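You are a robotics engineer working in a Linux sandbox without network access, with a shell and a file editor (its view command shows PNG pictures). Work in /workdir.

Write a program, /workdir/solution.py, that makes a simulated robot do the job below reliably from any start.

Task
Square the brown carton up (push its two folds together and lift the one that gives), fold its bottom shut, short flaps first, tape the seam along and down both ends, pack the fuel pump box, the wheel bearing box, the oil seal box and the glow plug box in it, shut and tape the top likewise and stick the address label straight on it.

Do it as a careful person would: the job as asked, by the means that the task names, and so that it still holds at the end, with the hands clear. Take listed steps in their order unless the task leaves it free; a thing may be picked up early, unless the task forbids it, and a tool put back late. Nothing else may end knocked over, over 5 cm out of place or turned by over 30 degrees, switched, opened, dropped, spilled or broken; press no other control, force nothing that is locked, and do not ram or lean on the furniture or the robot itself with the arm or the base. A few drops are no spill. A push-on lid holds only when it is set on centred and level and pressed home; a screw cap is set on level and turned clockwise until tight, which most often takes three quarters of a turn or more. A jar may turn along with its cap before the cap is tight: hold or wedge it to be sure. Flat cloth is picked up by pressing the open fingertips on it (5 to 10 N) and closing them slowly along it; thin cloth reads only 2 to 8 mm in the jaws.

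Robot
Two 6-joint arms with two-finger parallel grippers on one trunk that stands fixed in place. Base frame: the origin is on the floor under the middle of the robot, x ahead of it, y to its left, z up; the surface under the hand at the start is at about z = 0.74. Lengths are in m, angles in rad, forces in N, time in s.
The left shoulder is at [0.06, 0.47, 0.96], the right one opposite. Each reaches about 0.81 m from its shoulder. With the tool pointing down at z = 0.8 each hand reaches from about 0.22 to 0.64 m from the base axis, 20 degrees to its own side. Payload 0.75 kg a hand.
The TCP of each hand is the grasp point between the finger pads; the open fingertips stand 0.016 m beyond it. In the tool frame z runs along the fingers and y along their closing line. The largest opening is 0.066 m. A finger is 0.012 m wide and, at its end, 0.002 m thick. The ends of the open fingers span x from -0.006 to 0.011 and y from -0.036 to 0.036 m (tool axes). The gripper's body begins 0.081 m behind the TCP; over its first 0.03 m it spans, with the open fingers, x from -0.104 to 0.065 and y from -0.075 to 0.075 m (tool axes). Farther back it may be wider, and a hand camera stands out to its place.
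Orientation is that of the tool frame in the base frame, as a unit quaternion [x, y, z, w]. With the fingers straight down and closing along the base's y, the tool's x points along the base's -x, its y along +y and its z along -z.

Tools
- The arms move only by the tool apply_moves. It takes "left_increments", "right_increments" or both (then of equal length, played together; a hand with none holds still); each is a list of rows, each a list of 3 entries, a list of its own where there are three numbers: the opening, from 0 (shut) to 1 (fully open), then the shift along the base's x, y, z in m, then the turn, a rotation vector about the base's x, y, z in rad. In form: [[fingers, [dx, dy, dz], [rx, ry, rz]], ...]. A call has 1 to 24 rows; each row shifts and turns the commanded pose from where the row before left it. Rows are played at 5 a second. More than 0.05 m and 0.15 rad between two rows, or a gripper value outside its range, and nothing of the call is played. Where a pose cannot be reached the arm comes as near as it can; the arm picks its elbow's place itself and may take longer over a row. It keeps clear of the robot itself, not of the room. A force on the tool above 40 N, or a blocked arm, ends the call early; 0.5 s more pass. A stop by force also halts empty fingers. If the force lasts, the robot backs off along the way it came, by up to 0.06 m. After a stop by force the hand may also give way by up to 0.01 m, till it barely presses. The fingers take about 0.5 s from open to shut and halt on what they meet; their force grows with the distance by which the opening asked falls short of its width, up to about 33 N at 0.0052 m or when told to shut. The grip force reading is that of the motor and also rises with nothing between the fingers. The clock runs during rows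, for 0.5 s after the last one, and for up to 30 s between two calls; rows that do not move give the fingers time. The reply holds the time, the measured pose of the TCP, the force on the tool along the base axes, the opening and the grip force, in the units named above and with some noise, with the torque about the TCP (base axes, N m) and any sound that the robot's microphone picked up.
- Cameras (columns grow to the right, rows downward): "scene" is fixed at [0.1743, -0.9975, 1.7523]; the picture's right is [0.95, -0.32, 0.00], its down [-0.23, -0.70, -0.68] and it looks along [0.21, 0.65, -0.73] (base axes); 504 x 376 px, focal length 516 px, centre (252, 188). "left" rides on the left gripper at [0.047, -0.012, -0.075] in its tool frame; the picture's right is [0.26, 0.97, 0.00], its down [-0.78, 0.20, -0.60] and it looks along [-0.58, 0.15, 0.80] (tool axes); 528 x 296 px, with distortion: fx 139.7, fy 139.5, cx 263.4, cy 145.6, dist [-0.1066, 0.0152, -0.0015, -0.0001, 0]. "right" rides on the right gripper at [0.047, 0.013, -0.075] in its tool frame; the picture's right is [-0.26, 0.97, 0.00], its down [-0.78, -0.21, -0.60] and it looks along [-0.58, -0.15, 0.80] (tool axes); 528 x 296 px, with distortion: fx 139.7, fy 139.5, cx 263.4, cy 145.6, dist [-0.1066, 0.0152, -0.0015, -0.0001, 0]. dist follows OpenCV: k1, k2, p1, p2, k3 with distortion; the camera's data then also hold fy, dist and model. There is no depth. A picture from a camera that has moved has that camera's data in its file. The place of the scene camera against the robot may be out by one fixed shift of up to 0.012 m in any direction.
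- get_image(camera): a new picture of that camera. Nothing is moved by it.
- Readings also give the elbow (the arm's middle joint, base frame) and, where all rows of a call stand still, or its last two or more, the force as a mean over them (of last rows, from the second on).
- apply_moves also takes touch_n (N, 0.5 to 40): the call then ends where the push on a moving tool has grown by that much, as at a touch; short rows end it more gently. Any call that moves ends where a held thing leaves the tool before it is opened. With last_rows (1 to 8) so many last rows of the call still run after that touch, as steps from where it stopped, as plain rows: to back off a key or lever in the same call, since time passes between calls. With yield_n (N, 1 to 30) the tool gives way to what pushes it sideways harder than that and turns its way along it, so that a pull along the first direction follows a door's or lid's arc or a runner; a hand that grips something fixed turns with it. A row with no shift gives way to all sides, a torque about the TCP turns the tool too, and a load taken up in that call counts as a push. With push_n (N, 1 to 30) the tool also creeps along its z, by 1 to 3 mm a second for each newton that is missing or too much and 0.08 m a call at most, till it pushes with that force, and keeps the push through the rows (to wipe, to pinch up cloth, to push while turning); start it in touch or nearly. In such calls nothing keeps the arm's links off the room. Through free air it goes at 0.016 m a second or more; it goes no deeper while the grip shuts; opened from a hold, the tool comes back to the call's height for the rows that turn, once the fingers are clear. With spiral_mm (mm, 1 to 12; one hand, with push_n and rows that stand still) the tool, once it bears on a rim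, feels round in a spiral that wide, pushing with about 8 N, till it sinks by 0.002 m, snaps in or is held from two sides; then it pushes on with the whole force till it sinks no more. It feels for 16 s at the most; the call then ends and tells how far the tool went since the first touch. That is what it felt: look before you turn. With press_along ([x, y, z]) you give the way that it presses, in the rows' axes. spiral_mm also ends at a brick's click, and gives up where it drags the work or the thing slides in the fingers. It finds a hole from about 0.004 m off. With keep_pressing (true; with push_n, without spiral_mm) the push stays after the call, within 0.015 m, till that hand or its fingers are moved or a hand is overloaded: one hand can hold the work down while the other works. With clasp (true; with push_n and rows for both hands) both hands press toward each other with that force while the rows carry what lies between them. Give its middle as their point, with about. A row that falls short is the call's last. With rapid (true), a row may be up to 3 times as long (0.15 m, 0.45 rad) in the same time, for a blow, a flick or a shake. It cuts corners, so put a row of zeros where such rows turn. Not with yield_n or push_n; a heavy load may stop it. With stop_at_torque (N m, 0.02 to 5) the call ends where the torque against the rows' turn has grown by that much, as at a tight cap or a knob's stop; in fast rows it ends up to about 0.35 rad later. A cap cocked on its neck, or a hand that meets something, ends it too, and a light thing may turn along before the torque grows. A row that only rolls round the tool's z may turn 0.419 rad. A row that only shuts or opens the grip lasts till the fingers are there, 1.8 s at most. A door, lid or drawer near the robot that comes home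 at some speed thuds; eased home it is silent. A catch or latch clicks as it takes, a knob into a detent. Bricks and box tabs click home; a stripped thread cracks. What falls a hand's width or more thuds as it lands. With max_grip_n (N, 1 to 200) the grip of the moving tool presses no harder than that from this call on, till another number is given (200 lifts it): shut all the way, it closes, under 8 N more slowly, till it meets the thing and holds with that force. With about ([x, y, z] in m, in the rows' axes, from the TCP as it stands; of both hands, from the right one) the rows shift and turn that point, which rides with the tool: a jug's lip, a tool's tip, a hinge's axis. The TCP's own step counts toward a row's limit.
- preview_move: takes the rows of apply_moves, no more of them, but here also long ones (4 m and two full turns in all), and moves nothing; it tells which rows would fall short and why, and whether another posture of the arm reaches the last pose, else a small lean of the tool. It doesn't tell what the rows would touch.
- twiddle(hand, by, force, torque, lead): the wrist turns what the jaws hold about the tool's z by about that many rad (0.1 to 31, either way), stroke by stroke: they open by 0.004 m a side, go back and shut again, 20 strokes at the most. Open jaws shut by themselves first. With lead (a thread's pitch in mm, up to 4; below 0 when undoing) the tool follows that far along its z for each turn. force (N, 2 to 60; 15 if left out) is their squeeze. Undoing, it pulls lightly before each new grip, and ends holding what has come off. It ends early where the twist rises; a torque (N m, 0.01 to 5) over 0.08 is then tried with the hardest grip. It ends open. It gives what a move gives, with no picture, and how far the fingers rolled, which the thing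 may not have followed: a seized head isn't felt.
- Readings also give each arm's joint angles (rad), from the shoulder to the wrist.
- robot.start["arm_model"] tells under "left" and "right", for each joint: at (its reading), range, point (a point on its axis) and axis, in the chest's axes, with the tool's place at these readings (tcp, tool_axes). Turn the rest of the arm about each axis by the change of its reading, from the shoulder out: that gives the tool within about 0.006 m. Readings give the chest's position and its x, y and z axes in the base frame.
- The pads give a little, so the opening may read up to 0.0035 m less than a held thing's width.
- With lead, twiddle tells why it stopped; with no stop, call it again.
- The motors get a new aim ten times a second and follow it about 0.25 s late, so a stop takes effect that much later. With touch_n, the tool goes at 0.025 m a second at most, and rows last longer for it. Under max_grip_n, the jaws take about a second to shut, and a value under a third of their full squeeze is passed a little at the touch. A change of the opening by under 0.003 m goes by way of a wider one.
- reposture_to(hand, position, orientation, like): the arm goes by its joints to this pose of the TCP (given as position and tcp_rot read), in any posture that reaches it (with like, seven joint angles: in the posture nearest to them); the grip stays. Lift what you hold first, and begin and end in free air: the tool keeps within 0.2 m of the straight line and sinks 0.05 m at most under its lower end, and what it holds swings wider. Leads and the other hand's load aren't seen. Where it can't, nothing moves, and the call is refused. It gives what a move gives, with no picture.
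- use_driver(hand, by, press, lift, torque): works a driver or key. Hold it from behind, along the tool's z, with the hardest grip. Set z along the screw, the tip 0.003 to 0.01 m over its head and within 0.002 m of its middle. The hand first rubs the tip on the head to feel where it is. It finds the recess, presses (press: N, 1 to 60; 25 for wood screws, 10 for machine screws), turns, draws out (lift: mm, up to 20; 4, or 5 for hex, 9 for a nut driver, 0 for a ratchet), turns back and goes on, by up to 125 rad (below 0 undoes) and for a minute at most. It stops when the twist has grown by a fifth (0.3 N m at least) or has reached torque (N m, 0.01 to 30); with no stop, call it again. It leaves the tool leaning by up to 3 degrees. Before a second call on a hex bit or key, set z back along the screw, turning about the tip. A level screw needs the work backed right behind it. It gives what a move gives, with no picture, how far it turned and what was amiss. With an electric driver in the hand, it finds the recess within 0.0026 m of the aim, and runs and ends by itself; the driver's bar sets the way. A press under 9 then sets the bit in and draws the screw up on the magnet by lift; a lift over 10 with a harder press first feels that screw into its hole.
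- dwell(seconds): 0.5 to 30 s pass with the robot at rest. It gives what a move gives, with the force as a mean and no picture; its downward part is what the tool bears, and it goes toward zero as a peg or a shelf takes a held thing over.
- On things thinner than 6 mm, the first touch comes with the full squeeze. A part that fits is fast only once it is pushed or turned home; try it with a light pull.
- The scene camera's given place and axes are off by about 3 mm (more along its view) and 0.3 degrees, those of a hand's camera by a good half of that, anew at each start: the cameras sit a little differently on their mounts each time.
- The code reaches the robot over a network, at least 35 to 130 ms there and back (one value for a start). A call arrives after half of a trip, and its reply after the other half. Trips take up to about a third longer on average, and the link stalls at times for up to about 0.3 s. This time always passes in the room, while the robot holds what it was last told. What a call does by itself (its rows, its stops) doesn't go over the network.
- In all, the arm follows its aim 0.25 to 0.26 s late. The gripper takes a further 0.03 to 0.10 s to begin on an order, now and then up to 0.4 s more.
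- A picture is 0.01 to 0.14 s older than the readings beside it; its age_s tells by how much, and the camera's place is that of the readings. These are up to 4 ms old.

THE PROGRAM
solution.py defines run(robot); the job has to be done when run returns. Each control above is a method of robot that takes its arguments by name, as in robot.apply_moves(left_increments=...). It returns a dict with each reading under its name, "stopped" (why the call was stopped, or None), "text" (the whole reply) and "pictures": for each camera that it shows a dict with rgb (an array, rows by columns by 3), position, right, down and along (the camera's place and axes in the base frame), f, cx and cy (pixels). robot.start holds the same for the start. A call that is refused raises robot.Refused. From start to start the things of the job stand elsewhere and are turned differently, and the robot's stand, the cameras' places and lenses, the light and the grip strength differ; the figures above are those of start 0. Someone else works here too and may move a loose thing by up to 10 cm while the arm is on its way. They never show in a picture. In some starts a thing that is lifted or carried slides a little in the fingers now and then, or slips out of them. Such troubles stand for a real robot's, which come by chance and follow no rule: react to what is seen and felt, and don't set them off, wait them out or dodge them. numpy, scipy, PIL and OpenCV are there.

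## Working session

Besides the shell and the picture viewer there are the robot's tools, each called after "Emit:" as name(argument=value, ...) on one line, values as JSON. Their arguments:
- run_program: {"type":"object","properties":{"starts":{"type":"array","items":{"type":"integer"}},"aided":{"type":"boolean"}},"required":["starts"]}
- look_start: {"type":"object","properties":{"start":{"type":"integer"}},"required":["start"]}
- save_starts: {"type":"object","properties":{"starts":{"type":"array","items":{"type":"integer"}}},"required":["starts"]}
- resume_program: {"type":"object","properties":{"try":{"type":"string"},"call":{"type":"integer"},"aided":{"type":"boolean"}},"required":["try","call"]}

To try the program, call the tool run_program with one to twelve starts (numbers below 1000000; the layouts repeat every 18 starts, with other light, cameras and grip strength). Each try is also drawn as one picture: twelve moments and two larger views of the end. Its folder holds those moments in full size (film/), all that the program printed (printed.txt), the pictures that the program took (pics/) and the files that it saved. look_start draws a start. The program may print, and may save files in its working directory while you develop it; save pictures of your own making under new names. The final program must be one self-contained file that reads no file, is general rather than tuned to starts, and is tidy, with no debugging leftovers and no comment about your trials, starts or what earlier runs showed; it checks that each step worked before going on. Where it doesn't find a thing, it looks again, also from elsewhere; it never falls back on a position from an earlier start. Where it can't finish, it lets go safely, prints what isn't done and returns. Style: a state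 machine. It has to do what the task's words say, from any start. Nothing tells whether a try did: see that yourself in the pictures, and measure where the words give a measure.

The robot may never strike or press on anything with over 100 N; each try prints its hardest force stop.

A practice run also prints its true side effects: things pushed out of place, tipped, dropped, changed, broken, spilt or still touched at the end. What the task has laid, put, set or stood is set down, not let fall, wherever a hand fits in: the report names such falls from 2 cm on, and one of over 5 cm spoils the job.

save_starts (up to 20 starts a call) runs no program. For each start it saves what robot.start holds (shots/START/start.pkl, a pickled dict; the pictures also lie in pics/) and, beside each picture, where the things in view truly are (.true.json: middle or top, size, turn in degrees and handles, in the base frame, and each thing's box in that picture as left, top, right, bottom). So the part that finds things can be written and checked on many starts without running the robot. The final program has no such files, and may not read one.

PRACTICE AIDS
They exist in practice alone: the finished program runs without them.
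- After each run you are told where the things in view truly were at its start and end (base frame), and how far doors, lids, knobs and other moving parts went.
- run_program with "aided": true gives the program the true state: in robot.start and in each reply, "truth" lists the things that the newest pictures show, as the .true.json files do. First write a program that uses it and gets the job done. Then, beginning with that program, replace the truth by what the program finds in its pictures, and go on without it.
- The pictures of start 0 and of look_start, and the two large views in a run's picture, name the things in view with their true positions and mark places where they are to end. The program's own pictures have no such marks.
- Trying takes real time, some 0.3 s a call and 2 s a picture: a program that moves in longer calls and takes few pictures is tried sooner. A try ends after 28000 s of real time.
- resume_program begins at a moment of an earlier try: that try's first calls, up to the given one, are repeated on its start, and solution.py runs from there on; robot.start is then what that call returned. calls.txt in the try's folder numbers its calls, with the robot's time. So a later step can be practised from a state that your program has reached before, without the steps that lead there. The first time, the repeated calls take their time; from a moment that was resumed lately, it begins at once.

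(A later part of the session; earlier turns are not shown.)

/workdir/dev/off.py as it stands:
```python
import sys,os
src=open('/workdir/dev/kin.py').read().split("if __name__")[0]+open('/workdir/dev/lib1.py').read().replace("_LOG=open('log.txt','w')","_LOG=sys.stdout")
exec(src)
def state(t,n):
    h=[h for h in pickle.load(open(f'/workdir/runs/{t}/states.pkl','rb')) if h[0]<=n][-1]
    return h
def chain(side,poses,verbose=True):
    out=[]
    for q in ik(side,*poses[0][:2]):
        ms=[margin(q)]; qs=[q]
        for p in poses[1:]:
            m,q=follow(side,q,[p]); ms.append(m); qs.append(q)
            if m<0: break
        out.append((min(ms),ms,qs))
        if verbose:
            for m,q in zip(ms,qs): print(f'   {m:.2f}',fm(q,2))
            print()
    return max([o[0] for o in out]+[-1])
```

```bash
cd /workdir; for f in s1 s2 s3 g1 g2 g3 g4 g5 g6 g7; do echo "## $f"; cat dev/$f.py; done | cut -c1-260 | head -330; cat dev/lib0.py | head -5; cat dev/mk.sh
```

```text
## s1
def st_stand0(b,al,cx,cy):
    c=Carton(*b.ctx['c'])
    A=axes(al,90); dR=A@c.R.T
    p,R=b.cmd['right']; o=V(cx,cy,0.74+0.1265+0.02)
    b.move(right=(o+dR@(p-c.o),dR@R),step=0.02,turn=0.06); c=truth(b,'above')
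    b.by('right',-Z*(c.o[2]-0.8665-0.004),step=0.005); b.feel('right',step=0.003,lim=3,n=6)
    b.move(right=(None,None,0.4),hold=2); b.by('right',Z*0.07); c=truth(b,'stood',('scene','right')); b.mark('stood')
def st_short(b,end='bottom'):
    c=Carton(*b.ctx['c']); u=c.R[:,0]; al=azim(u)
    R={'left':tool(al,28,0),'right':tool(al+180,10,0)}; N={'left':'left','right':'right'}
    H={h:c.flap(N[h],end,0) for h in R}; I={'left':u,'right':-u}
    P=lambda h,x,z: tip(H[h]+I[h]*x+Z*z,R[h])
    for h in ('right','left'): b.goto(h,[(P(h,-0.035,0.12),R[h]),(P(h,-0.03,0.06),R[h]),(P(h,0.05,-0.01),R[h])],1.0)
    b.move(**{h:(P(h,-0.025,0.062),) for h in R}); b.settle(n=1,**{h:(P(h,-0.025,0.058),R[h]) for h in R})
    off={h:b.cmd[h][0]-b.meas(h)[0] for h in R}
    go=lambda *xz,step=0.01: b.move(step=step,**{h:[(P(h,x,z)+off[h],) for x,z in xz] for h in R})
    go((0.02,0.05)); truth(b,'20')
    go((0.04,0.035)); truth(b,'50',('scene','right'))
    go((0.045,0.0)); truth(b,'90'); b.mark('90')
    go((0.045,0.07),step=0.02); truth(b,'free')
    for x,z in ((0.04,-0.015),(0.025,-0.025)):
        go((x,0.03),(x,z)); truth(b,f'{x} {z}'); print('   tips',[mm(b.meas(h)[0]-P(h,0,0)) for h in R])
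        go((x,0.06),step=0.02); truth(b,'free')
    b.mark('short folded')
def st_turn(b,al,cx,cy,end='bottom',wall='back'):
    c=Carton(*b.ctx['c']); a0=azim(c.R[:,0]); a0=(a0-al+180)%360-180+al
    E=c.flap(wall,end,FLAP-0.014); R=tool(a0+180,0); o=V(cx,cy,c.o[2])
    def at(f,dz):
        D=Rz(rad((al-a0)*f)); return (c.o+(o-c.o)*f+D@(E-c.o)+Z*dz,D@R)
    path=[at(f,0.05) for f in np.linspace(0,1,5)]
    b.goto('right',[(E+Z*0.07,R),(E,R)]+path,0.5)
    b.settle(right=(E+Z*0.04,R),n=1); b.by('right',-Z*0.04,step=0.015); b.settle(right=(E,R),n=1); off=b.cmd['right'][0]-E
    b.move(right=(None,None,0.0),hold=2)
    b.move(right=[(p+off,R_) for p,R_ in path+[at(1,0.012)]],step=0.02,turn=0.08); b.feel('right',step=0.003,lim=3,n=9)
    b.move(right=(None,None,0.4),hold=2); b.by('right',Z*0.08); truth(b,'turned',('scene','right')); b.mark('turned')
## s2
def rake(b,n,end='bottom',t=30,h='right',side=None,along=0.0):
    c=Carton(*b.ctx['c']); H=c.flap(n,end,0,along=along); i=-c.wall(n)[2]; i=unit(i*[1,1,0]); short=n in('left','right')
    a0=rad(c.fl.get((n,end),0)); ex,ez=76*np.sin(a0),76*np.cos(a0)
    R=frame(-Z*np.cos(rad(t))-i*np.sin(rad(t)),i)
    if R[:,0]@(Y if side is None else side)<0: R=R@Rz(np.pi)
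    P=lambda x,z: tip(H+i*x/1000+Z*z/1000,R)
    b.goto(h,[(P(ex-20,115),R),(P(-20,60),R),(P(45,30),R),(P(45,-20),R)],0.0)
    b.quiet=True
    b.move(**{h:(P(ex-20,85),)}); b.settle(n=1,**{h:(P(ex-20,80),R)}); b.feel(h,lim=4)
    off=b.cmd[h][0]-P(ex-20,64)
    go=lambda *xz,step=0.008: b.move(step=step,**{h:[(P(x,z)+off,) for x,z in xz]})
    b.quiet=False
    go((ex-18,60),(8,53)); truth(b,'20')
    go((28,42),(45,28)); truth(b,'53')
    if short: go((53,13),(55,-2),(40,-10),(20,-16)); truth(b,'deep')
    else: go((53,13),(55,-4)); truth(b,'90')
    b.last=b.r.dwell(seconds=5); b.n+=1
    go((35,120),step=0.03); truth(b,'free'); b.mark('raked '+n)
def side_hand(az,tilt,camdir):
    R=tool(az,tilt,90)
    return R if R[:,0]@camdir>0 else R@Rz(np.pi)
def st_long1(b,end='bottom'):
    c=Carton(*b.ctx['c']); n='front' if c.wall('front')[2][1]>0 else 'back'
    e=c.R[:,0]*np.sign(c.R[0,0]); i=-c.wall(n)[2]; i=unit(i*[1,1,0])
    M=(c.flap('left',end)+c.flap('right',end))/2+i*0.03; zh=c.flap('left',end,0)[2]
    R=frame(-Z,e); R=R if R[1,0]>0 else R@Rz(np.pi)
    H=c.flap(n,end,0)-e*0.05
    L=lambda x,z,t: (tip(H+i*x/1000+Z*z/1000,side_hand(-80,t,X)),side_hand(-80,t,X))
    b.goto('left',[L(-30,130,88),L(20,90,88),L(70,50,70),L(60,0,55)],0.0)
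    b.goto('right',[(tip(M+Z*0.1,R),R),(tip(M-Z*0.04,R),R)],0.3)
    b.move(right=(tip(M+Z*0.01,R),)); b.settle(right=(tip(M-Z*0.012,R),R),n=2)
    b.move(right=(None,None,1.0),hold=2); truth(b,'spread',('scene','right'))
    b.by('right',-Z*(M[2]-zh+0.002),0.88,step=0.005); truth(b,'both down',('scene','right')); b.mark('both down')
    b.move(left=L(20,115,88)); b.settle(left=L(20,105,88),n=1); b.feel('left',lim=4); off=b.cmd['left'][0]-L(20,86,88)[0]
    go=lambda *p,step=0.008: b.move(step=step,left=[(L(*q)[0]+off,L(*q)[1]) for q in p])
    go((22,76,88),(48,66,85)); truth(b,'20')
    go((66,44,75)); truth(b,'45'); b.mark('45')
    b.move(right=(None,None,0.3),hold=1); b.by('right',Z*0.12+i*0.05); truth(b,'out')
    go((70,10,65),(66,-16,58)); truth(b,'90'); b.last=b.r.dwell(seconds=5); b.n+=1
    go((40,90,65),step=0.03); truth(b,'free'); b.mark('long1')
def st_bar(b,end='bottom',along=-0.06,press=0.028):
    c=Carton(*b.ctx['c']); e=c.R[:,0]*np.sign(c.R[0,0])
    S=(c.flap('front',end,0)+c.flap('back',end,0))/2+e*along
    R=side_hand(-80,62,X); P=lambda z: tip(S+hdir(-80)*0.022+Z*z,R)
    b.goto('left',[(P(0.09),R),(P(-0.02),R)],0.0)
    b.move(left=(P(0.065),)); b.settle(left=(P(0.055),R),n=1)
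    b.by('left',-Z*(0.05+press),step=0.008); truth(b,'bar',('scene','left')); b.mark('bar')
## s3
ROLLER=V(0.142,-0.051,0.0); HANDLE=V(-0.0934,-0.017,0)
def gunaxes(gam,way=-1,az=0.0):
    """X to the nose, Y trailing; gam: the handle's lean toward the travel"""
    t=hdir(az)*way; x=-Z*np.cos(rad(gam))-t*np.sin(rad(gam)); y=-t*np.cos(rad(gam))+Z*np.sin(rad(gam))
    return np.column_stack([x,y,np.cross(x,y)])
def guninfo(b,tag='',cams=('scene',),fit=True):
    c=truth(b,tag,cams); p,R=b.meas('right')
    for n,t in b.things.items():
        if n=='red tape gun':
            o=np.array(t['centre']); G0=R@b.ctx['G'][1]
            def res(x):
                G=mat(x)@G0; return np.r_[(o+G@HANDLE-t['handles'][0])*1000,(deg(np.arccos(G[2,2]))-t['tilt'])*1.5,x*2]
            G=mat(least_squares(res,np.zeros(3)).x)@G0
            if fit: b.ctx['G']=(R.T@(o+G@ROLLER-p),R.T@G); b.save()
            print(f"   GUN roller {mm(o+G@ROLLER)} X{fm(G[:,0],2)} Z{fm(G[:,2],2)} in hand {mm(R.T@(o+G@ROLLER-p))} pivot {deg(np.arcsin((R.T@G)[2,0])):.0f} T{fm(b.last['right_torque'],2)}")
        elif 'tape' in n: print('   TAPE',t)
    return c
def gunpose(b,p,G):
    o,A=b.ctx['G']; R=G@A.T; return (np.asarray(p)-R@o,R)
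## g1
def st_hook(b):
    c=truth(b,'start',('scene','right'))
    E=c.flap('back','bottom',along=0.11-0.045)
    d=V(max(0,0.335-E[0]),0,0)
    if d[0]>0.005:
        R=tool(0,0); p=c.o*[1,1,0]+Z*0.7525
        b.goto('right',[(tip(p+Z*0.1,R),R),(tip(p,R),R)],1.0); b.move(right=(tip(p+Z*0.012,R),)); b.feel('right')
        b.by('right',d*1.1,step=0.01); b.by('right',Z*0.1); c=truth(b,'dragged',('scene','right'))
    ax=-c.R[:,2]; u=c.R[:,0]
    E=c.flap('back','bottom',along=0.11-0.045); E[2]=0.742
    g=0.45; RR=flaphand(axes(azim(u),40),20)
    A=axes(-135,40); P=V(0.31,-0.2,1.07)
    RL=tool(-60,45,0); H=c.wall('left')[0]
    lift=[(E+u*0.04+Z*0.22,RR),(P,flaphand(A,20))]
    b.goto('left',[(tip(H+Z*0.1,RL),RL),(tip(H,RL),RL)],1.0)
    b.goto('right',[(low(E-ax*0.015+Z*0.1,RR,g),RR),(low(E-ax*0.015,RR,g),RR)]+lift,g)
    b.move(left=(tip(H+Z*0.025,RL),),right=(low(E-ax*0.015+Z*0.015,RR,g),))
    b.settle(right=(low(E-ax*0.015+Z*0.008,RR,g),RR),n=2)
    b.feel('left'); b.by('left',-Z*0.015); b.feel('right',step=0.003,lim=5)
    b.by('right',Z*0.004)
    b.by('right',ax*0.01,step=0.004)
    for i in range(10):
        b.by('right',ax*0.004)
        if -b.F('right')@ax>4.5: break
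    b.by('right',ax*0.003+Z*0.017,step=0.004)
    b.by('right',-u*0.02+ax*0.004-Z*0.006,step=0.005)
    b.by('right',u*0.07+ax*0.010-Z*0.003,step=0.006)
    truth(b,'hook',('right',))
    b.by('right',-ax*0.012+Z*0.008,0.0,hold=2); truth(b,'pinch',('right',))
    b.move(left=[(b.cmd['left'][0]+Z*0.1,),(V(0.33,0.14,1.0),)])
    b.move(right=lift,step=0.02,turn=0.08); b.mark('presented')
def st_left(b):
    c=truth(b,'presented',('scene','right'))
    p,R=b.meas('right'); print('right in flap',mm(c.R.T@(p-c.flap('back','bottom',along=0.11))))
    u,n,w=c.R.T; RL=flaphand(c.R,-35); E=c.flap('front','bottom',along=0.165-0.11)
    g=0.3
    b.goto('left',[(E-RL[:,2]*0.10,RL),(E,RL)],g)
    b.move(left=(E-RL[:,2]*0.035,)); b.settle(left=(E-RL[:,2]*0.035,RL)); truth(b,'near',('left','right')); b.mark('near')
    b.by('left',RL[:,2]*0.03,step=0.008); b.settle(left=(E+RL[:,2]*0.0,RL),n=2); truth(b,'in',('left','right'))
    b.by('left',RL[:,2]*0.012,0.0,hold=2); truth(b,'pinched',('left','scene')); b.mark('pinched')
def run(robot):
    b=Bot(robot); st_hook(b); st_left(b)
## g2
def st_open(b):
    c=Carton(*b.ctx['c']); u,n,w=c.R.T; th0=rad(c.th)
    pl,pr=b.cmd['left'][0],b.cmd['right'][0]; rel0=b.meas('right')[0]-b.meas('left')[0]
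    def to(th):
        s=0.15*(np.cos(th0)-np.cos(rad(th))); h=0.15*(np.sin(rad(th))-np.sin(th0))
        return (pl+u*s*0.4-n*h*0.8,),(pr-u*s*0.6+n*h*0.2,)
    last=c.th
    for th in (25,45,70,90,105,115,125,90):
        P=[to(t) for t in np.linspace(last,th,int(abs(th-last)/8)+2)[1:]]; last=th
        b.move(left=[p[0] for p in P],right=[p[1] for p in P],step=0.015)
        d=c.R.T@(b.meas('right')[0]-b.meas('left')[0]-rel0)+0.15*V(np.cos(th0),np.sin(th0),0)
        print('   cmd',th,'hands',mm(d),f'{deg(np.arccos(np.clip(d[0]/0.15,-1,1))):.0f}'); truth(b,th)
    b.mark('opened')
def run(robot):
    b=Bot(robot); st_open(b)
## g3
def shear(b,c,ths,share=(0.0,0.0)):
    u,n,w=c.R.T; th0=rad(c.th); pl,pr=b.cmd['left'][0],b.cmd['right'][0]
    def to(th):
        s=0.15*(np.cos(th0)-np.cos(rad(th))); h=0.15*(np.sin(rad(th))-np.sin(th0))
        return (pl+u*s*share[0]-n*h*share[1],),(pr-u*s*(1-share[0])+n*h*(1-share[1]),)
    P=[to(t) for t in np.linspace(c.th,ths,int(abs(ths-c.th)/6)+2)[1:]]
    b.move(left=[p[0] for p in P],right=[p[1] for p in P],step=0.015)
    return truth(b,ths)
def run(robot):
    b=Bot(robot); c=Carton(*b.ctx['c'])
    c=shear(b,c,146); c=shear(b,c,95)
    b.move(left=(None,None,0.35),hold=2); truth(b,'released')
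    b.by('right',-c.R[:,2]*0.05); c=truth(b,'left out')
    b.goto('left',[(V(0.30,0.10,1.02),tool(-60,45))])
    p,R=b.meas('right'); print('right in flap',mm(c.R.T@(p-c.flap('back','bottom',along=0.11))), np.round(c.R.T@R,2))
    Rv=flaphand(axes(-180,90),20)
    b.move(right=(V(0.38,-0.28,1.06),Rv),step=0.02,turn=0.08); c=truth(b,'vertical',('scene','right'))
    p,R=b.meas('right'); print('right in flap',mm(c.R.T@(p-c.flap('back','bottom',along=0.11))), np.round(c.R.T@R,2))
    print([mm(c.flap(n,'top',along=a)) for n in ('front','back') for a in (-.11,.11)])
    b.mark('vertical')
    robot.dwell(seconds=30); b.n+=1; truth(b,'later')
## g4
def st_stand(b,cx=0.37,cy=-0.16):
    c=Carton(*b.ctx['c'])
    A=axes(-180,90); dR=A@c.R.T
    p,R=b.cmd['right']; o=V(cx,cy,0.74+0.1265+0.02)
    b.move(right=(o+dR@(p-c.o),dR@R),step=0.02,turn=0.06); c=truth(b,'above')
    b.by('right',-Z*(c.o[2]-0.8665-0.004),step=0.005); b.feel('right',step=0.003,lim=3,n=6); truth(b,'down')
    b.move(right=(None,None,0.4),hold=2); b.by('right',Z*0.07); c=truth(b,'stood',('scene','right')); b.mark('stood')
def hold_left(b,c,press=0.03):
    RL=tool(-75,80,0); E=c.flap('front','bottom')
    P=E+hdir(-75)*0.015
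    b.goto('left',[(tip(P+Z*0.07,RL),RL),(tip(P,RL),RL)],1.0)
    b.by('left',-Z*0.035); b.feel('left',step=0.005,lim=5); b.by('left',-Z*press,step=0.008); truth(b,'held',('scene','left')); b.mark('held')
def run(robot):
    b=Bot(robot); st_stand(b); c=Carton(*b.ctx['c']); hold_left(b,c,0.02)
## g5
def run(robot):
    b=Bot(robot); c=Carton(*b.ctx['c'])
    R=tool(0,0); n='right'
    H=c.flap(n,'bottom',0); i=-c.wall(n)[2]
    P=lambda x,z: tip(H+i*x+Z*z,R)
    b.goto('right',[(P(-0.03,0.11),R),(P(-0.03,0.06),R),(P(0.05,-0.01),R)],0.0)
    b.move(right=(P(-0.02,0.062),)); b.settle(right=(P(-0.02,0.058),R),n=1)
    off=b.cmd['right'][0]-b.meas('right')[0]
    b.move(right=[(P(0.02,0.05)+off,),(P(0.045,0.03)+off,)],step=0.01); truth(b,'50')
    b.move(right=(P(0.045,0.0)+off,),step=0.01); truth(b,'90')
    b.move(right=(P(0.045,0.06)+off,),step=0.02); truth(b,'free')
    for x,z in ((0.03,-0.012),(0.022,-0.02),(0.018,-0.03)):
        b.move(right=[(P(x,0.02)+off,),(P(x,z)+off,)],step=0.01); truth(b,f'{x} {z}'); print('   tip',mm(b.meas('right')[0]-Z*0.016-H))
        b.move(right=(P(x,0.05)+off,),step=0.02); truth(b,'free')
    b.mark('near folded')
## g6
def st_stand0(b,al,cx,cy):
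    c=Carton(*b.ctx['c'])
    A=axes(al,90); dR=A@c.R.T
    p,R=b.cmd['right']; o=V(cx,cy,0.74+0.1265+0.02)
    b.move(right=(o+dR@(p-c.o),dR@R),step=0.02,turn=0.06); c=truth(b,'above')
    b.by('right',-Z*(c.o[2]-0.8665-0.004),step=0.005); b.feel('right',step=0.003,lim=3,n=6)
    b.move(right=(None,None,0.4),hold=2); b.by('right',Z*0.07); c=truth(b,'stood',('scene','right')); b.mark('stood')
def st_short(b,end='bottom'):
    c=Carton(*b.ctx['c']); u=c.R[:,0]; al=azim(u)
    R={'left':tool(al,28,0),'right':tool(al+180,10,0)}; N={'left':'left','right':'right'}
    H={h:c.flap(N[h],end,0) for h in R}; I={'left':u,'right':-u}
    P=lambda h,x,z: tip(H[h]+I[h]*x+Z*z,R[h])
    for h in ('right','left'): b.goto(h,[(P(h,-0.035,0.12),R[h]),(P(h,-0.03,0.06),R[h]),(P(h,0.05,-0.01),R[h])],1.0)
    b.move(**{h:(P(h,-0.025,0.062),) for h in R}); b.settle(n=1,**{h:(P(h,-0.025,0.058),R[h]) for h in R})
    off={h:b.cmd[h][0]-b.meas(h)[0] for h in R}
    go=lambda *xz,step=0.01: b.move(step=step,**{h:[(P(h,x,z)+off[h],) for x,z in xz] for h in R})
    go((0.02,0.05)); truth(b,'20')
    go((0.04,0.035)); truth(b,'50',('scene','right'))
    go((0.045,0.0)); truth(b,'90'); b.mark('90')
    go((0.045,0.07),step=0.02); truth(b,'free')
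    for x,z in ((0.04,-0.015),(0.025,-0.025)):
        go((x,0.03),(x,z)); truth(b,f'{x} {z}'); print('   tips',[mm(b.meas(h)[0]-P(h,0,0)) for h in R])
        go((x,0.06),step=0.02); truth(b,'free')
    b.mark('short folded')
def st_turn(b,al,cx,cy,end='bottom',wall='back'):
    c=Carton(*b.ctx['c']); a0=azim(c.R[:,0]); a0=(a0-al+180)%360-180+al
    E=c.flap(wall,end,FLAP-0.014); R=tool(a0+180,0); o=V(cx,cy,c.o[2])
    def at(f,dz):
        D=Rz(rad((al-a0)*f)); return (c.o+(o-c.o)*f+D@(E-c.o)+Z*dz,D@R)
    path=[at(f,0.05) for f in np.linspace(0,1,5)]
    b.goto('right',[(E+Z*0.07,R),(E,R)]+path,0.5)
    b.settle(right=(E+Z*0.04,R),n=1); b.by('right',-Z*0.04,step=0.015); b.settle(right=(E,R),n=1); off=b.cmd['right'][0]-E
    b.move(right=(None,None,0.0),hold=2)
    b.move(right=[(p+off,R_) for p,R_ in path+[at(1,0.012)]],step=0.02,turn=0.08); b.feel('right',step=0.003,lim=3,n=9)
    b.move(right=(None,None,0.4),hold=2); b.by('right',Z*0.08); truth(b,'turned',('scene','right')); b.mark('turned')
def run(robot):
    b=Bot(robot); b.by('left',V(-0.05,0.08,0.05)); st_turn(b,-90,0.36,-0.16); st_short(b)
## g7
def rake(b,n,end='bottom',t=30,h='right',side=None,along=0.0):
    c=Carton(*b.ctx['c']); H=c.flap(n,end,0,along=along); i=-c.wall(n)[2]; i=unit(i*[1,1,0]); short=n in('left','right')
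    a0=rad(c.fl.get((n,end),0)); ex,ez=76*np.sin(a0),76*np.cos(a0)
    R=frame(-Z*np.cos(rad(t))-i*np.sin(rad(t)),i)
    if R[:,0]@(Y if side is None else side)<0: R=R@Rz(np.pi)
    P=lambda x,z: tip(H+i*x/1000+Z*z/1000,R)
    b.goto(h,[(P(ex-20,115),R),(P(-20,60),R),(P(45,30),R),(P(45,-20),R)],0.0)
    b.quiet=True
    b.move(**{h:(P(ex-20,85),)}); b.settle(n=1,**{h:(P(ex-20,80),R)}); b.feel(h,lim=4)
    off=b.cmd[h][0]-P(ex-20,64)
    go=lambda *xz,step=0.008: b.move(step=step,**{h:[(P(x,z)+off,) for x,z in xz]})
    b.quiet=False
    go((ex-18,60),(8,53)); truth(b,'20')
    go((28,42),(45,28)); truth(b,'53')
    if short: go((53,13),(55,-2),(40,-10),(20,-16)); truth(b,'deep')
    else: go((53,13),(55,-4)); truth(b,'90')
    b.last=b.r.dwell(seconds=5); b.n+=1
    go((35,120),step=0.03); truth(b,'free'); b.mark('raked '+n)
def side_hand(az,tilt,camdir):
    R=tool(az,tilt,90)
    return R if R[:,0]@camdir>0 else R@Rz(np.pi)
def st_long1(b,end='bottom'):
    c=Carton(*b.ctx['c']); n='front' if c.wall('front')[2][1]>0 else 'back'
    e=c.R[:,0]*np.sign(c.R[0,0]); i=-c.wall(n)[2]; i=unit(i*[1,1,0])
    M=(c.flap('left',end)+c.flap('right',end))/2+i*0.03; zh=c.flap('left',end,0)[2]
    R=frame(-Z,e); R=R if R[1,0]>0 else R@Rz(np.pi)
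    H=c.flap(n,end,0)-e*0.05
    L=lambda x,z,t: (tip(H+i*x/1000+Z*z/1000,side_hand(-80,t,X)),side_hand(-80,t,X))
    b.goto('left',[L(-30,130,88),L(20,90,88),L(70,50,70),L(60,0,55)],0.0)
    b.goto('right',[(tip(M+Z*0.1,R),R),(tip(M-Z*0.04,R),R)],0.3)
    b.move(right=(tip(M+Z*0.01,R),)); b.settle(right=(tip(M-Z*0.012,R),R),n=2)
    b.move(right=(None,None,1.0),hold=2); truth(b,'spread',('scene','right'))
    b.by('right',-Z*(M[2]-zh+0.002),0.88,step=0.005); truth(b,'both down',('scene','right')); b.mark('both down')
    b.move(left=L(20,115,88)); b.settle(left=L(20,105,88),n=1); b.feel('left',lim=4); off=b.cmd['left'][0]-L(20,86,88)[0]
    go=lambda *p,step=0.008: b.move(step=step,left=[(L(*q)[0]+off,L(*q)[1]) for q in p])
    go((22,76,88),(48,66,85)); truth(b,'20')
    go((66,44,75)); truth(b,'45'); b.mark('45')
    b.move(right=(None,None,0.3),hold=1); b.by('right',Z*0.12+i*0.05); truth(b,'out')
    go((70,10,65),(66,-16,58)); truth(b,'90'); b.last=b.r.dwell(seconds=5); b.n+=1
    go((40,90,65),step=0.03); truth(b,'free'); b.mark('long1')
def st_bar(b,end='bottom',along=-0.06,press=0.028):
    c=Carton(*b.ctx['c']); e=c.R[:,0]*np.sign(c.R[0,0])
    S=(c.flap('front',end,0)+c.flap('back',end,0))/2+e*along
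    R=side_hand(-80,62,X); P=lambda z: tip(S+hdir(-80)*0.022+Z*z,R)
    b.goto('left',[(P(0.09),R),(P(-0.02),R)],0.0)
    b.move(left=(P(0.065),)); b.settle(left=(P(0.055),R),n=1)
    b.by('left',-Z*(0.05+press),step=0.008); truth(b,'bar',('scene','left')); b.mark('bar')
def lab(b,tag,cams=('scene','left','right')):
    d={}
    for c in cams: d.update({t['name']:t for t in b.pic(c).get('truth',[])})
    t=d.get('address label'); print('   LABEL',tag,t and (t['centre'],t['yaw'],t['tilt'],t['size']),'tcp',mm(truepose(b,'left')[0]))
def run(robot):
    b=Bot(robot)
    R=side_hand(0,50,Y); E=V(0.39,-0.07,0.75)
    b.goto('right',[(V(0.44,-0.20,0.83),tool(90,60,180))],1.0)
    P=lambda d,z=0: cmdpose('left',tip(E+X*d+Z*z,R),R,b.q('left'))
    b.move(left=[P(0,0.15),P(0.0,0.10)]); b.settle(left=P(0,0.10),n=2); lab(b,'above',('scene','right'))
    for d,z in ((0.012,0.075),(0.0,0.05),(-0.006,0.03),(-0.008,0.015)):
        b.move(left=P(d,z+0.0),step=0.006); b.settle(left=P(d,z),n=1); lab(b,z,('scene','right'))
    b.mark('low')
    b.move(left=(None,None,0.3),hold=3); lab(b,'open',('scene','right'))
    b.by('left',-X*0.02,step=0.005); lab(b,'back',('scene','right'))
    b.by('left',-X*0.04+Z*0.04,step=0.005); lab(b,'back',('scene','right'))
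import time, pickle, cv2
DOWN=np.array([[-1.,0,0],[0,1,0],[0,0,-1]])
def rv(R): return Rot.from_matrix(R).as_rotvec()
def mat(v): return Rot.from_rotvec(v).as_matrix()
def unit(v):
#!/bin/bash
# mk.sh exp.py [try call]
cd /workdir/dev
(sed '/^if __name__/,$d' kin.py; cat lib1.py; cat $1) > ../solution.py
if [ -n "$2" ]; then echo "$2 $3" > resume.txt; else rm -f resume.txt; fi
python3 -m py_compile ../solution.py
```

View /workdir/start0/pics/000_scene.png

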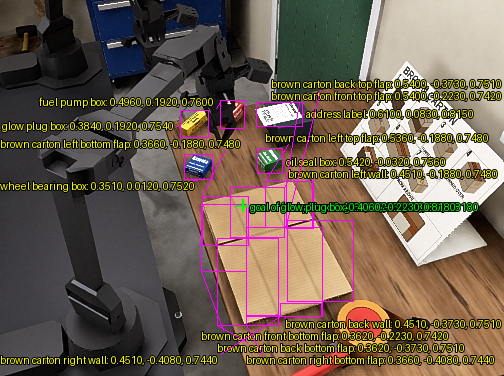

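```bash
cd /workdir/runs; ls 040_start1 | head -20; for d in 0[2-4]*_start1; do n=$(grep -c GUN $d/log.txt 2>/dev/null); echo -n "$d:$n "; done; echo; ls ../dev/*.py | wc -l; grep -l "gunaxes" ../dev/*.py
```

```text
calls.txt
film
film.png
log.txt
pics
printed.txt
solution.py
states.pkl
020_start1:6 021_start1:12 022_start1:9 023_start1:0 024_start1:0 025_start1:0 026_start1:0 027_start1:0 028_start1:0 029_start1:0 030_start1:0 031_start1:0 032_start1:0 033_start1:0 034_start1:0 035_start1:0 036_start1:0 037_start1:0 038_start1:0 039_start1:0 040_start1:0 041_start1:0 042_start1:5 043_start1:5 044_start1:5 045_start1:9 046_start1:4 047_start1:12 048_start1:2 049_start1:8 
37
../dev/s3.py
```

```bash
cd /workdir/runs; for d in 042 045 047 049; do echo "######## $d"; awk '/^def gunpose/{f=1} f' ${d}_start1/solution.py | cut -c1-250 | head -45; echo; grep -E "GUN|TAPE|TRUTH|===" ${d}_start1/log.txt | cut -c1-200 | head -24; done
```

```text
######## 042
def gunpose(p,gam):
    R=Ry(-rad(gam))@tool(90,66,180); return (np.asarray(p)-R@GOFF,R)
def guninfo(b,tag='',cams=('scene',)):
    c=truth(b,tag,cams)
    for n,t in b.things.items():
        if 'tape' in n: print('   GUN',n,{k:v for k,v in t.items() if k not in('box','size','name')})
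    p,R=b.meas('right'); print('      roller',mm(p+R@GOFF),'T',fm(b.last['right_torque'],2))
    return c
def st_gun(b,g=(0.464,-0.543,10),at=-0.045):
    R=tool(g[2],0); P=V(g[0],g[1],0.769)+Rz(rad(g[2]))@V(at,-0.017,0)
    path=[(P+Z*0.2,R),(V(0.45,-0.5,1.08),R),(V(0.47,-0.38,1.14),tool(-90,0)),gunpose(V(0.45,-0.25,0.98),0)]
    b.goto('right',[(P+Z*0.1,R),(P,R)]+path,1.0)
    b.move(right=(P+Z*0.05,)); b.settle(right=(P+Z*0.045,R),n=2); b.by('right',-Z*0.045,step=0.012); b.settle(right=(P,R),n=1)
    b.move(right=(None,None,0.0),hold=2)
    b.move(right=path[:1],step=0.015); b.move(right=path[1:],turn=0.08,step=0.02); guninfo(b,'up',('scene','right')); b.mark('gun up')
def run(robot):
    b=Bot(robot); st_gun(b)
    y=-0.141
    def to(x,z,gam,**k): b.move(right=gunpose(V(x,y,z),gam),**k)
    to(0.44,0.98,20,step=0.02); guninfo(b,'above',('scene','left'))
    to(0.44,0.945,20,step=0.01); b.feel('right',lim=3); guninfo(b,'touch',('scene','left')); b.mark('touch')
    b.by('right',-Z*0.01); b.by('right',-X*0.04,step=0.006); guninfo(b,'drag',('scene','left'))
    b.by('right',-X*0.03,step=0.006); guninfo(b,'drag',('scene','left'))

   TRUTH up #225 o(343,-139,866) u(-1.00,0.01,0.00) az179 w(0.00,-0.00,1.00) th=89.1 bb=88 bt=9 fb=88 ft=-7 lb=90 lt=-1 rb=90 [10 1]
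   GUN red tape gun {'centre': [0.495, -0.232, 1.095], 'yaw': 92.0, 'tilt': 104, 'foot_top_z': [0.939, 1.252], 'handles': [[0.478, -0.255, 1.186]]}
=== gun up at call 225
   TRUTH above #228 o(343,-139,866) u(-1.00,0.01,0.00) az179 w(0.00,-0.00,1.00) th=89.1 bb=88 bt=9 fb=88 ft=-7 lb=90 lt=-1 rb=90 [7 1]
   GUN red tape gun {'centre': [0.433, -0.121, 1.103], 'yaw': 37.0, 'tilt': 103, 'foot_top_z': [0.935, 1.271], 'handles': [[0.386, -0.145, 1.182]]}
   TRUTH touch #232 o(343,-140,866) u(-1.00,0.01,0.00) az179 w(0.00,-0.00,1.00) th=89.0 bb=90 bt=9 fb=90 ft=-7 lb=90 lt=-1 rb=90 [7 1]
   GUN red tape gun {'centre': [0.431, -0.121, 1.079], 'yaw': 37.0, 'tilt': 104, 'foot_top_z': [0.911, 1.247], 'handles': [[0.382, -0.146, 1.157]]}
=== touch at call 232
   TRUTH drag #236 o(342,-140,866) u(-1.00,-0.00,0.00) az-180 w(0.00,-0.00,1.00) th=89.0 bb=90 bt=9 fb=90 ft=-7 lb=90 lt=-1 rb=90 [7 1]
   GUN red tape gun {'centre': [0.394, -0.122, 1.079], 'yaw': 37.0, 'tilt': 105, 'foot_top_z': [0.911, 1.246], 'handles': [[0.343, -0.148, 1.155]]}
   TRUTH drag #239 o(342,-140,866) u(-1.00,-0.01,0.00) az-180 w(0.00,-0.00,1.00) th=88.9 bb=90 bt=9 fb=90 ft=-7 lb=90 lt=-1 rb=90 [7 1]
   GUN red tape gun {'centre': [0.364, -0.122, 1.079], 'yaw': 37.0, 'tilt': 104, 'foot_top_z': [0.911, 1.246], 'handles': [[0.313, -0.148, 1.155]]}
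######## 045
def gunpose(b,p,G):
    o,A=b.ctx['G']; R=G@A.T; return (np.asarray(p)-R@o,R)
def run(robot):
    b=Bot(robot); y=-0.141
    def to(x,z,gam,**k): b.move(right=gunpose(b,V(x,y,z),gunaxes(gam)),**k)
    guninfo(b,'start',('left',))
    for g in (20,10,0,-10,-20,-30):
        to(0.330,0.928,g,turn=0.05); guninfo(b,str(g),('left',),fit=False)
    to(0.31,0.96,-30,step=0.01); guninfo(b,'up',('left',),fit=False)
    to(0.30,1.0,-30,step=0.01); guninfo(b,'up',('left','scene'),fit=False)

   TRUTH start #244 o(341,-130,866) u(-1.00,-0.02,-0.00) az-179 w(-0.00,-0.00,1.00) th=88.9 bb=90 bt=9 fb=90 lb=90 lt=-1 rb=90 [6 1]
   GUN roller (335,-142,930) X(0.55,-0.00,-0.83) Z(0.00,-1.00,0.00) in hand (-150,-17,126) pivot 40 T(-0.06,-0.54,0.05)
   TRUTH 20 #246 o(341,-130,866) u(-1.00,-0.02,-0.00) az-179 w(-0.00,-0.00,1.00) th=88.9 bb=90 bt=9 fb=90 lb=90 lt=-1 rb=90 [6 1]
   GUN roller (332,-142,930) X(0.36,0.00,-0.93) Z(0.00,-1.00,-0.00) in hand (-152,-17,125) pivot 40 T(0.06,-0.39,-0.03)
   TRUTH 10 #248 o(341,-130,866) u(-1.00,-0.01,-0.00) az-179 w(-0.00,-0.00,1.00) th=88.9 bb=90 bt=9 fb=90 lb=90 lt=-1 rb=90 [6 1]
   GUN roller (333,-142,930) X(0.19,0.00,-0.98) Z(-0.00,-1.00,-0.00) in hand (-153,-18,125) pivot 40 T(-0.03,-0.21,0.00)
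   TRUTH 0 #250 o(341,-130,866) u(-1.00,-0.01,-0.00) az-179 w(-0.00,-0.00,1.00) th=88.9 bb=90 bt=9 fb=90 lb=90 lt=-1 rb=90 [6 0]
   GUN roller (319,-137,930) X(-0.05,0.00,-1.00) Z(-0.08,-1.00,0.00) in hand (-150,-26,128) pivot 40 T(-0.01,0.23,-0.03)
   TRUTH -10 #252 o(341,-130,866) u(-1.00,-0.01,-0.00) az-179 w(-0.00,0.00,1.00) th=88.9 bb=90 bt=9 fb=90 lb=90 lt=-1 rb=90 [6 0]
   GUN roller (311,-137,930) X(-0.26,0.00,-0.97) Z(-0.07,-1.00,0.02) in hand (-149,-30,128) pivot 40 T(0.12,0.51,-0.04)
   TRUTH -20 #254 o(341,-130,866) u(-1.00,-0.01,-0.00) az-179 w(-0.00,0.00,1.00) th=88.9 bb=90 bt=9 fb=90 lb=90 lt=-1 rb=90 [6 0]
   GUN roller (311,-144,930) X(-0.42,-0.03,-0.91) Z(-0.01,-1.00,0.03) in hand (-152,-29,124) pivot 39 T(0.02,0.62,0.04)
   TRUTH -30 #256 o(341,-129,866) u(-1.00,-0.01,-0.00) az-179 w(-0.00,0.00,1.00) th=88.9 bb=90 bt=9 fb=90 ft=1 lb=90 lt=-1 rb=90 [6 1]
   GUN roller (311,-144,930) X(-0.58,-0.03,-0.81) Z(-0.00,-1.00,0.03) in hand (-152,-29,124) pivot 39 T(0.11,0.58,-0.08)
   TRUTH up #258 o(341,-129,867) u(-1.00,-0.01,-0.00) az-179 w(-0.00,0.00,1.00) th=88.9 bb=90 bt=9 fb=90 ft=1 lb=90 lt=-1 rb=90 [6 1]
   GUN roller (303,-147,945) X(-0.58,-0.04,-0.82) Z(-0.01,-1.00,0.05) in hand (-151,-27,126) pivot 40 T(0.04,-0.14,0.00)
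   TRUTH up #261 o(341,-129,867) u(-1.00,-0.01,-0.00) az-179 w(-0.00,0.00,1.00) th=88.9 bb=90 bt=9 fb=90 ft=1 lb=90 lt=-1 rb=90 [8 1]
   GUN roller (294,-151,983) X(-0.58,-0.05,-0.81) Z(0.01,-1.00,0.05) in hand (-152,-27,124) pivot 39 T(0.02,-0.20,-0.04)
######## 047
def gunpose(b,p,G):
    o,A=b.ctx['G']; R=G@A.T; return (np.asarray(p)-R@o,R)
def run(robot):
    b=Bot(robot); y=-0.138
    def to(x,z,gam,**k): b.move(right=gunpose(b,V(x,y,z),gunaxes(gam)),**k)
    guninfo(b,'start',('left',))
    R=side_hand(-80,62,X); P=lambda z: tip(V(0.33,-0.072,z),R)
    b.move(left=[(P(0.98)+Y*0.03,R),(P(0.97),R)],step=0.02,turn=0.1); b.settle(left=(P(0.955),R),n=1)
    b.by('left',-Z*0.055,step=0.008); guninfo(b,'brace',('left','scene'))
    b.by('left',X*0.09,step=0.006); c=guninfo(b,'dragged',('left','scene')); b.mark('dragged')
    xw=c.o[0]-0.1135; y=c.o[1]-0.002
    for x,z in ((0.01,0.928),(-0.02,0.925),(-0.022,0.905),(-0.012,0.885),(-0.008,0.865)):
        to(xw+x,z,30,step=0.006); guninfo(b,str(x),('left',),fit=False)
    b.mark('down')
    for g in (20,10,0):
        to(xw-0.02,0.865,g,step=0.006,turn=0.05); guninfo(b,str(g),('left',),fit=False)
    to(xw-0.06,0.87,10,step=0.01); guninfo(b,'off',('left','scene'),fit=False)

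   TRUTH start #244 o(341,-130,866) u(-1.00,-0.01,-0.00) az-179 w(-0.00,-0.00,1.00) th=88.9 bb=90 bt=9 fb=90 lb=90 lt=-1 rb=90 [8 1]
   GUN roller (335,-142,930) X(0.55,-0.00,-0.83) Z(0.00,-1.00,0.00) in hand (-150,-17,126) pivot 40 T(-0.06,-0.54,0.05)
   TRUTH brace #249 o(341,-133,866) u(-1.00,-0.02,-0.00) az-179 w(-0.00,-0.00,1.00) th=88.9 bb=90 bt=9 fb=90 ft=-2 lb=90 lt=-1 rb=90 [8 1]
   GUN roller (333,-144,929) X(0.54,-0.01,-0.84) Z(-0.02,-1.00,0.00) in hand (-152,-18,125) pivot 40 T(-0.14,-0.51,-0.09)
   TRUTH dragged #252 o(342,-133,866) u(-1.00,-0.01,0.00) az-179 w(0.00,-0.00,1.00) th=88.9 bb=90 bt=9 fb=90 ft=-2 lb=90 lt=-1 rb=90 [9 1]
   GUN roller (329,-143,929) X(0.54,-0.01,-0.84) Z(-0.02,-1.00,0.00) in hand (-151,-19,125) pivot 40 T(0.09,-0.46,0.14)
=== dragged at call 252
   TRUTH 0.01 #254 o(342,-132,866) u(-1.00,-0.01,0.00) az-179 w(0.00,-0.00,1.00) th=88.9 bb=90 bt=9 fb=90 ft=-1 lb=90 lt=-1 rb=90 [8 1]
   GUN roller (245,-134,930) X(0.52,0.01,-0.85) Z(0.02,-1.00,-0.00) in hand (-148,-18,126) pivot 41 T(0.10,-0.42,0.04)
   TRUTH -0.02 #256 o(342,-132,866) u(-1.00,-0.01,0.00) az-179 w(0.00,-0.00,1.00) th=88.9 bb=90 bt=9 fb=90 ft=-1 lb=90 lt=-1 rb=90 [8 1]
   GUN roller (199,-139,911) X(0.46,-0.02,-0.89) Z(-0.01,-1.00,0.02) in hand (-148,-25,126) pivot 40 T(0.08,0.23,0.01)
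   TRUTH -0.022 #258 o(342,-132,866) u(-1.00,-0.01,0.00) az-179 w(0.00,-0.00,1.00) th=88.9 bb=90 bt=9 fb=90 ft=-1 lb=90 lt=-1 rb=90 [8 1]
   GUN roller (197,-140,893) X(0.46,-0.01,-0.89) Z(0.01,-1.00,0.02) in hand (-147,-24,126) pivot 41 T(-0.10,0.18,0.02)
   TRUTH -0.012 #260 o(342,-132,866) u(-1.00,-0.01,0.00) az-179 w(0.00,-0.00,1.00) th=88.9 bb=90 bt=9 fb=90 ft=-1 lb=90 lt=-1 rb=90 [8 1]
   GUN roller (204,-140,874) X(0.46,-0.01,-0.89) Z(0.01,-1.00,0.02) in hand (-148,-25,125) pivot 40 T(-0.06,0.23,-0.07)
   TRUTH -0.008 #262 o(343,-131,866) u(-1.00,-0.02,0.00) az-179 w(0.00,0.00,1.00) th=88.9 bb=90 bt=9 fb=90 lb=90 lt=-1 rb=90 [8 1]
   GUN roller (202,-135,857) X(0.45,0.01,-0.89) Z(0.02,-1.00,0.00) in hand (-147,-28,126) pivot 41 T(-0.15,0.35,-0.07)
=== down at call 262
   TRUTH 20 #264 o(349,-129,866) u(-1.00,-0.03,0.00) az-178 w(0.00,0.00,1.00) th=88.9 bb=90 bt=9 fb=90 ft=1 lb=90 lt=-1 rb=90 [8 1]
   GUN roller (188,-140,852) X(0.28,-0.01,-0.96) Z(0.03,-1.00,0.02) in hand (-150,-27,124) pivot 40 T(0.10,0.22,-0.02)
   TRUTH 10 #266 o(349,-129,866) u(-1.00,-0.03,0.00) az-178 w(0.00,0.00,1.00) th=88.9 bb=90 bt=9 fb=90 ft=1 lb=90 lt=-1 rb=90 [8 1]
   GUN roller (174,-140,863) X(0.09,-0.03,-1.00) Z(0.05,-1.00,0.03) in hand (-156,-30,118) pivot 38 T(-0.10,0.63,-0.10)
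   TRUTH 0 #268 o(349,-129,866) u(-1.00,-0.03,0.00) az-178 w(0.00,-0.00,1.00) th=88.9 bb=90 bt=9 fb=90 ft=1 lb=90 lt=-1 rb=90 [8 0]
   GUN roller (165,-128,878) X(-0.13,-0.02,-0.99) Z(-0.09,-0.99,0.04) in hand (-153,-38,119) pivot 37 T(0.00,0.73,0.00)
######## 049
def gunpose(b,p,G):
    o,A=b.ctx['G']; R=G@A.T; return (np.asarray(p)-R@o,R)
def run(robot):
    b=Bot(robot); y=-0.138
    def to(x,z,gam,**k): b.move(right=gunpose(b,V(x,y,z),gunaxes(gam)),**k)
    guninfo(b,'start',('scene',))
    for z in (1.0,1.02,1.04,1.06,1.08,1.11,1.14):
        to(0.335,z,30,step=0.01); guninfo(b,str(z),('scene',),fit=False)

   TRUTH start #244 o(341,-130,866) u(-1.00,-0.01,-0.00) az-179 w(-0.00,-0.00,1.00) th=88.9 bb=90 bt=9 fb=90 lb=90 lt=-1 rb=90 [8 1]
   GUN roller (335,-142,930) X(0.55,-0.00,-0.83) Z(0.00,-1.00,0.00) in hand (-150,-17,126) pivot 40 T(-0.06,-0.54,0.05)
   TRUTH 1.0 #246 o(341,-130,866) u(-1.00,-0.01,-0.00) az-179 w(-0.00,0.00,1.00) th=88.9 bb=90 bt=9 fb=90 lb=90 lt=-1 rb=90 [8 1]
   GUN roller (321,-145,978) X(0.45,-0.03,-0.89) Z(0.01,-1.00,0.03) in hand (-151,-23,126) pivot 40 T(0.06,0.20,-0.01)
   TRUTH 1.02 #248 o(341,-130,866) u(-1.00,-0.01,-0.00) az-179 w(-0.00,0.00,1.00) th=88.9 bb=90 bt=9 fb=90 lb=90 lt=-1 rb=90 [8 1]
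   GUN roller (322,-142,999) X(0.45,-0.02,-0.89) Z(-0.01,-1.00,0.02) in hand (-150,-22,127) pivot 40 T(0.05,0.20,0.01)
   TRUTH 1.04 #250 o(341,-130,866) u(-1.00,-0.01,-0.00) az-179 w(-0.00,0.00,1.00) th=88.9 bb=90 bt=9 fb=90 lb=90 lt=-1 rb=90 [8 1]
   GUN roller (323,-141,1019) X(0.45,-0.01,-0.89) Z(0.01,-1.00,0.02) in hand (-150,-23,128) pivot 41 T(0.04,0.20,0.02)
   TRUTH 1.06 #252 o(341,-130,866) u(-1.00,-0.01,-0.00) az-179 w(-0.00,0.00,1.00) th=88.9 bb=90 bt=9 fb=90 lb=90 lt=-1 rb=90 [8 1]
   GUN roller (324,-141,1039) X(0.45,-0.01,-0.89) Z(0.01,-1.00,0.02) in hand (-149,-22,128) pivot 41 T(0.05,0.16,0.01)
   TRUTH 1.08 #254 o(341,-130,866) u(-1.00,-0.01,-0.00) az-179 w(-0.00,0.00,1.00) th=88.9 bb=90 bt=9 fb=90 lb=90 lt=-1 rb=90 [8 1]
   GUN roller (322,-141,1059) X(0.43,-0.02,-0.90) Z(-0.01,-1.00,0.02) in hand (-150,-25,127) pivot 40 T(0.09,0.20,0.01)
   TRUTH 1.11 #256 o(341,-130,866) u(-1.00,-0.01,-0.00) az-179 w(-0.00,0.00,1.00) th=88.9 bb=90 bt=9 fb=90 lb=90 lt=-1 rb=90 [8 1]
   GUN roller (326,-141,1090) X(0.45,-0.02,-0.89) Z(-0.01,-1.00,0.02) in hand (-150,-22,127) pivot 41 T(0.06,0.19,0.00)
   TRUTH 1.14 #258 o(341,-130,866) u(-1.00,-0.01,-0.00) az-179 w(-0.00,0.00,1.00) th=88.9 bb=90 bt=9 fb=90 lb=90 lt=-1 rb=90 [8 1]
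   GUN roller (325,-140,1121) X(0.43,-0.02,-0.90) Z(-0.01,-1.00,0.02) in hand (-149,-24,127) pivot 41 T(0.07,0.21,0.03)
```

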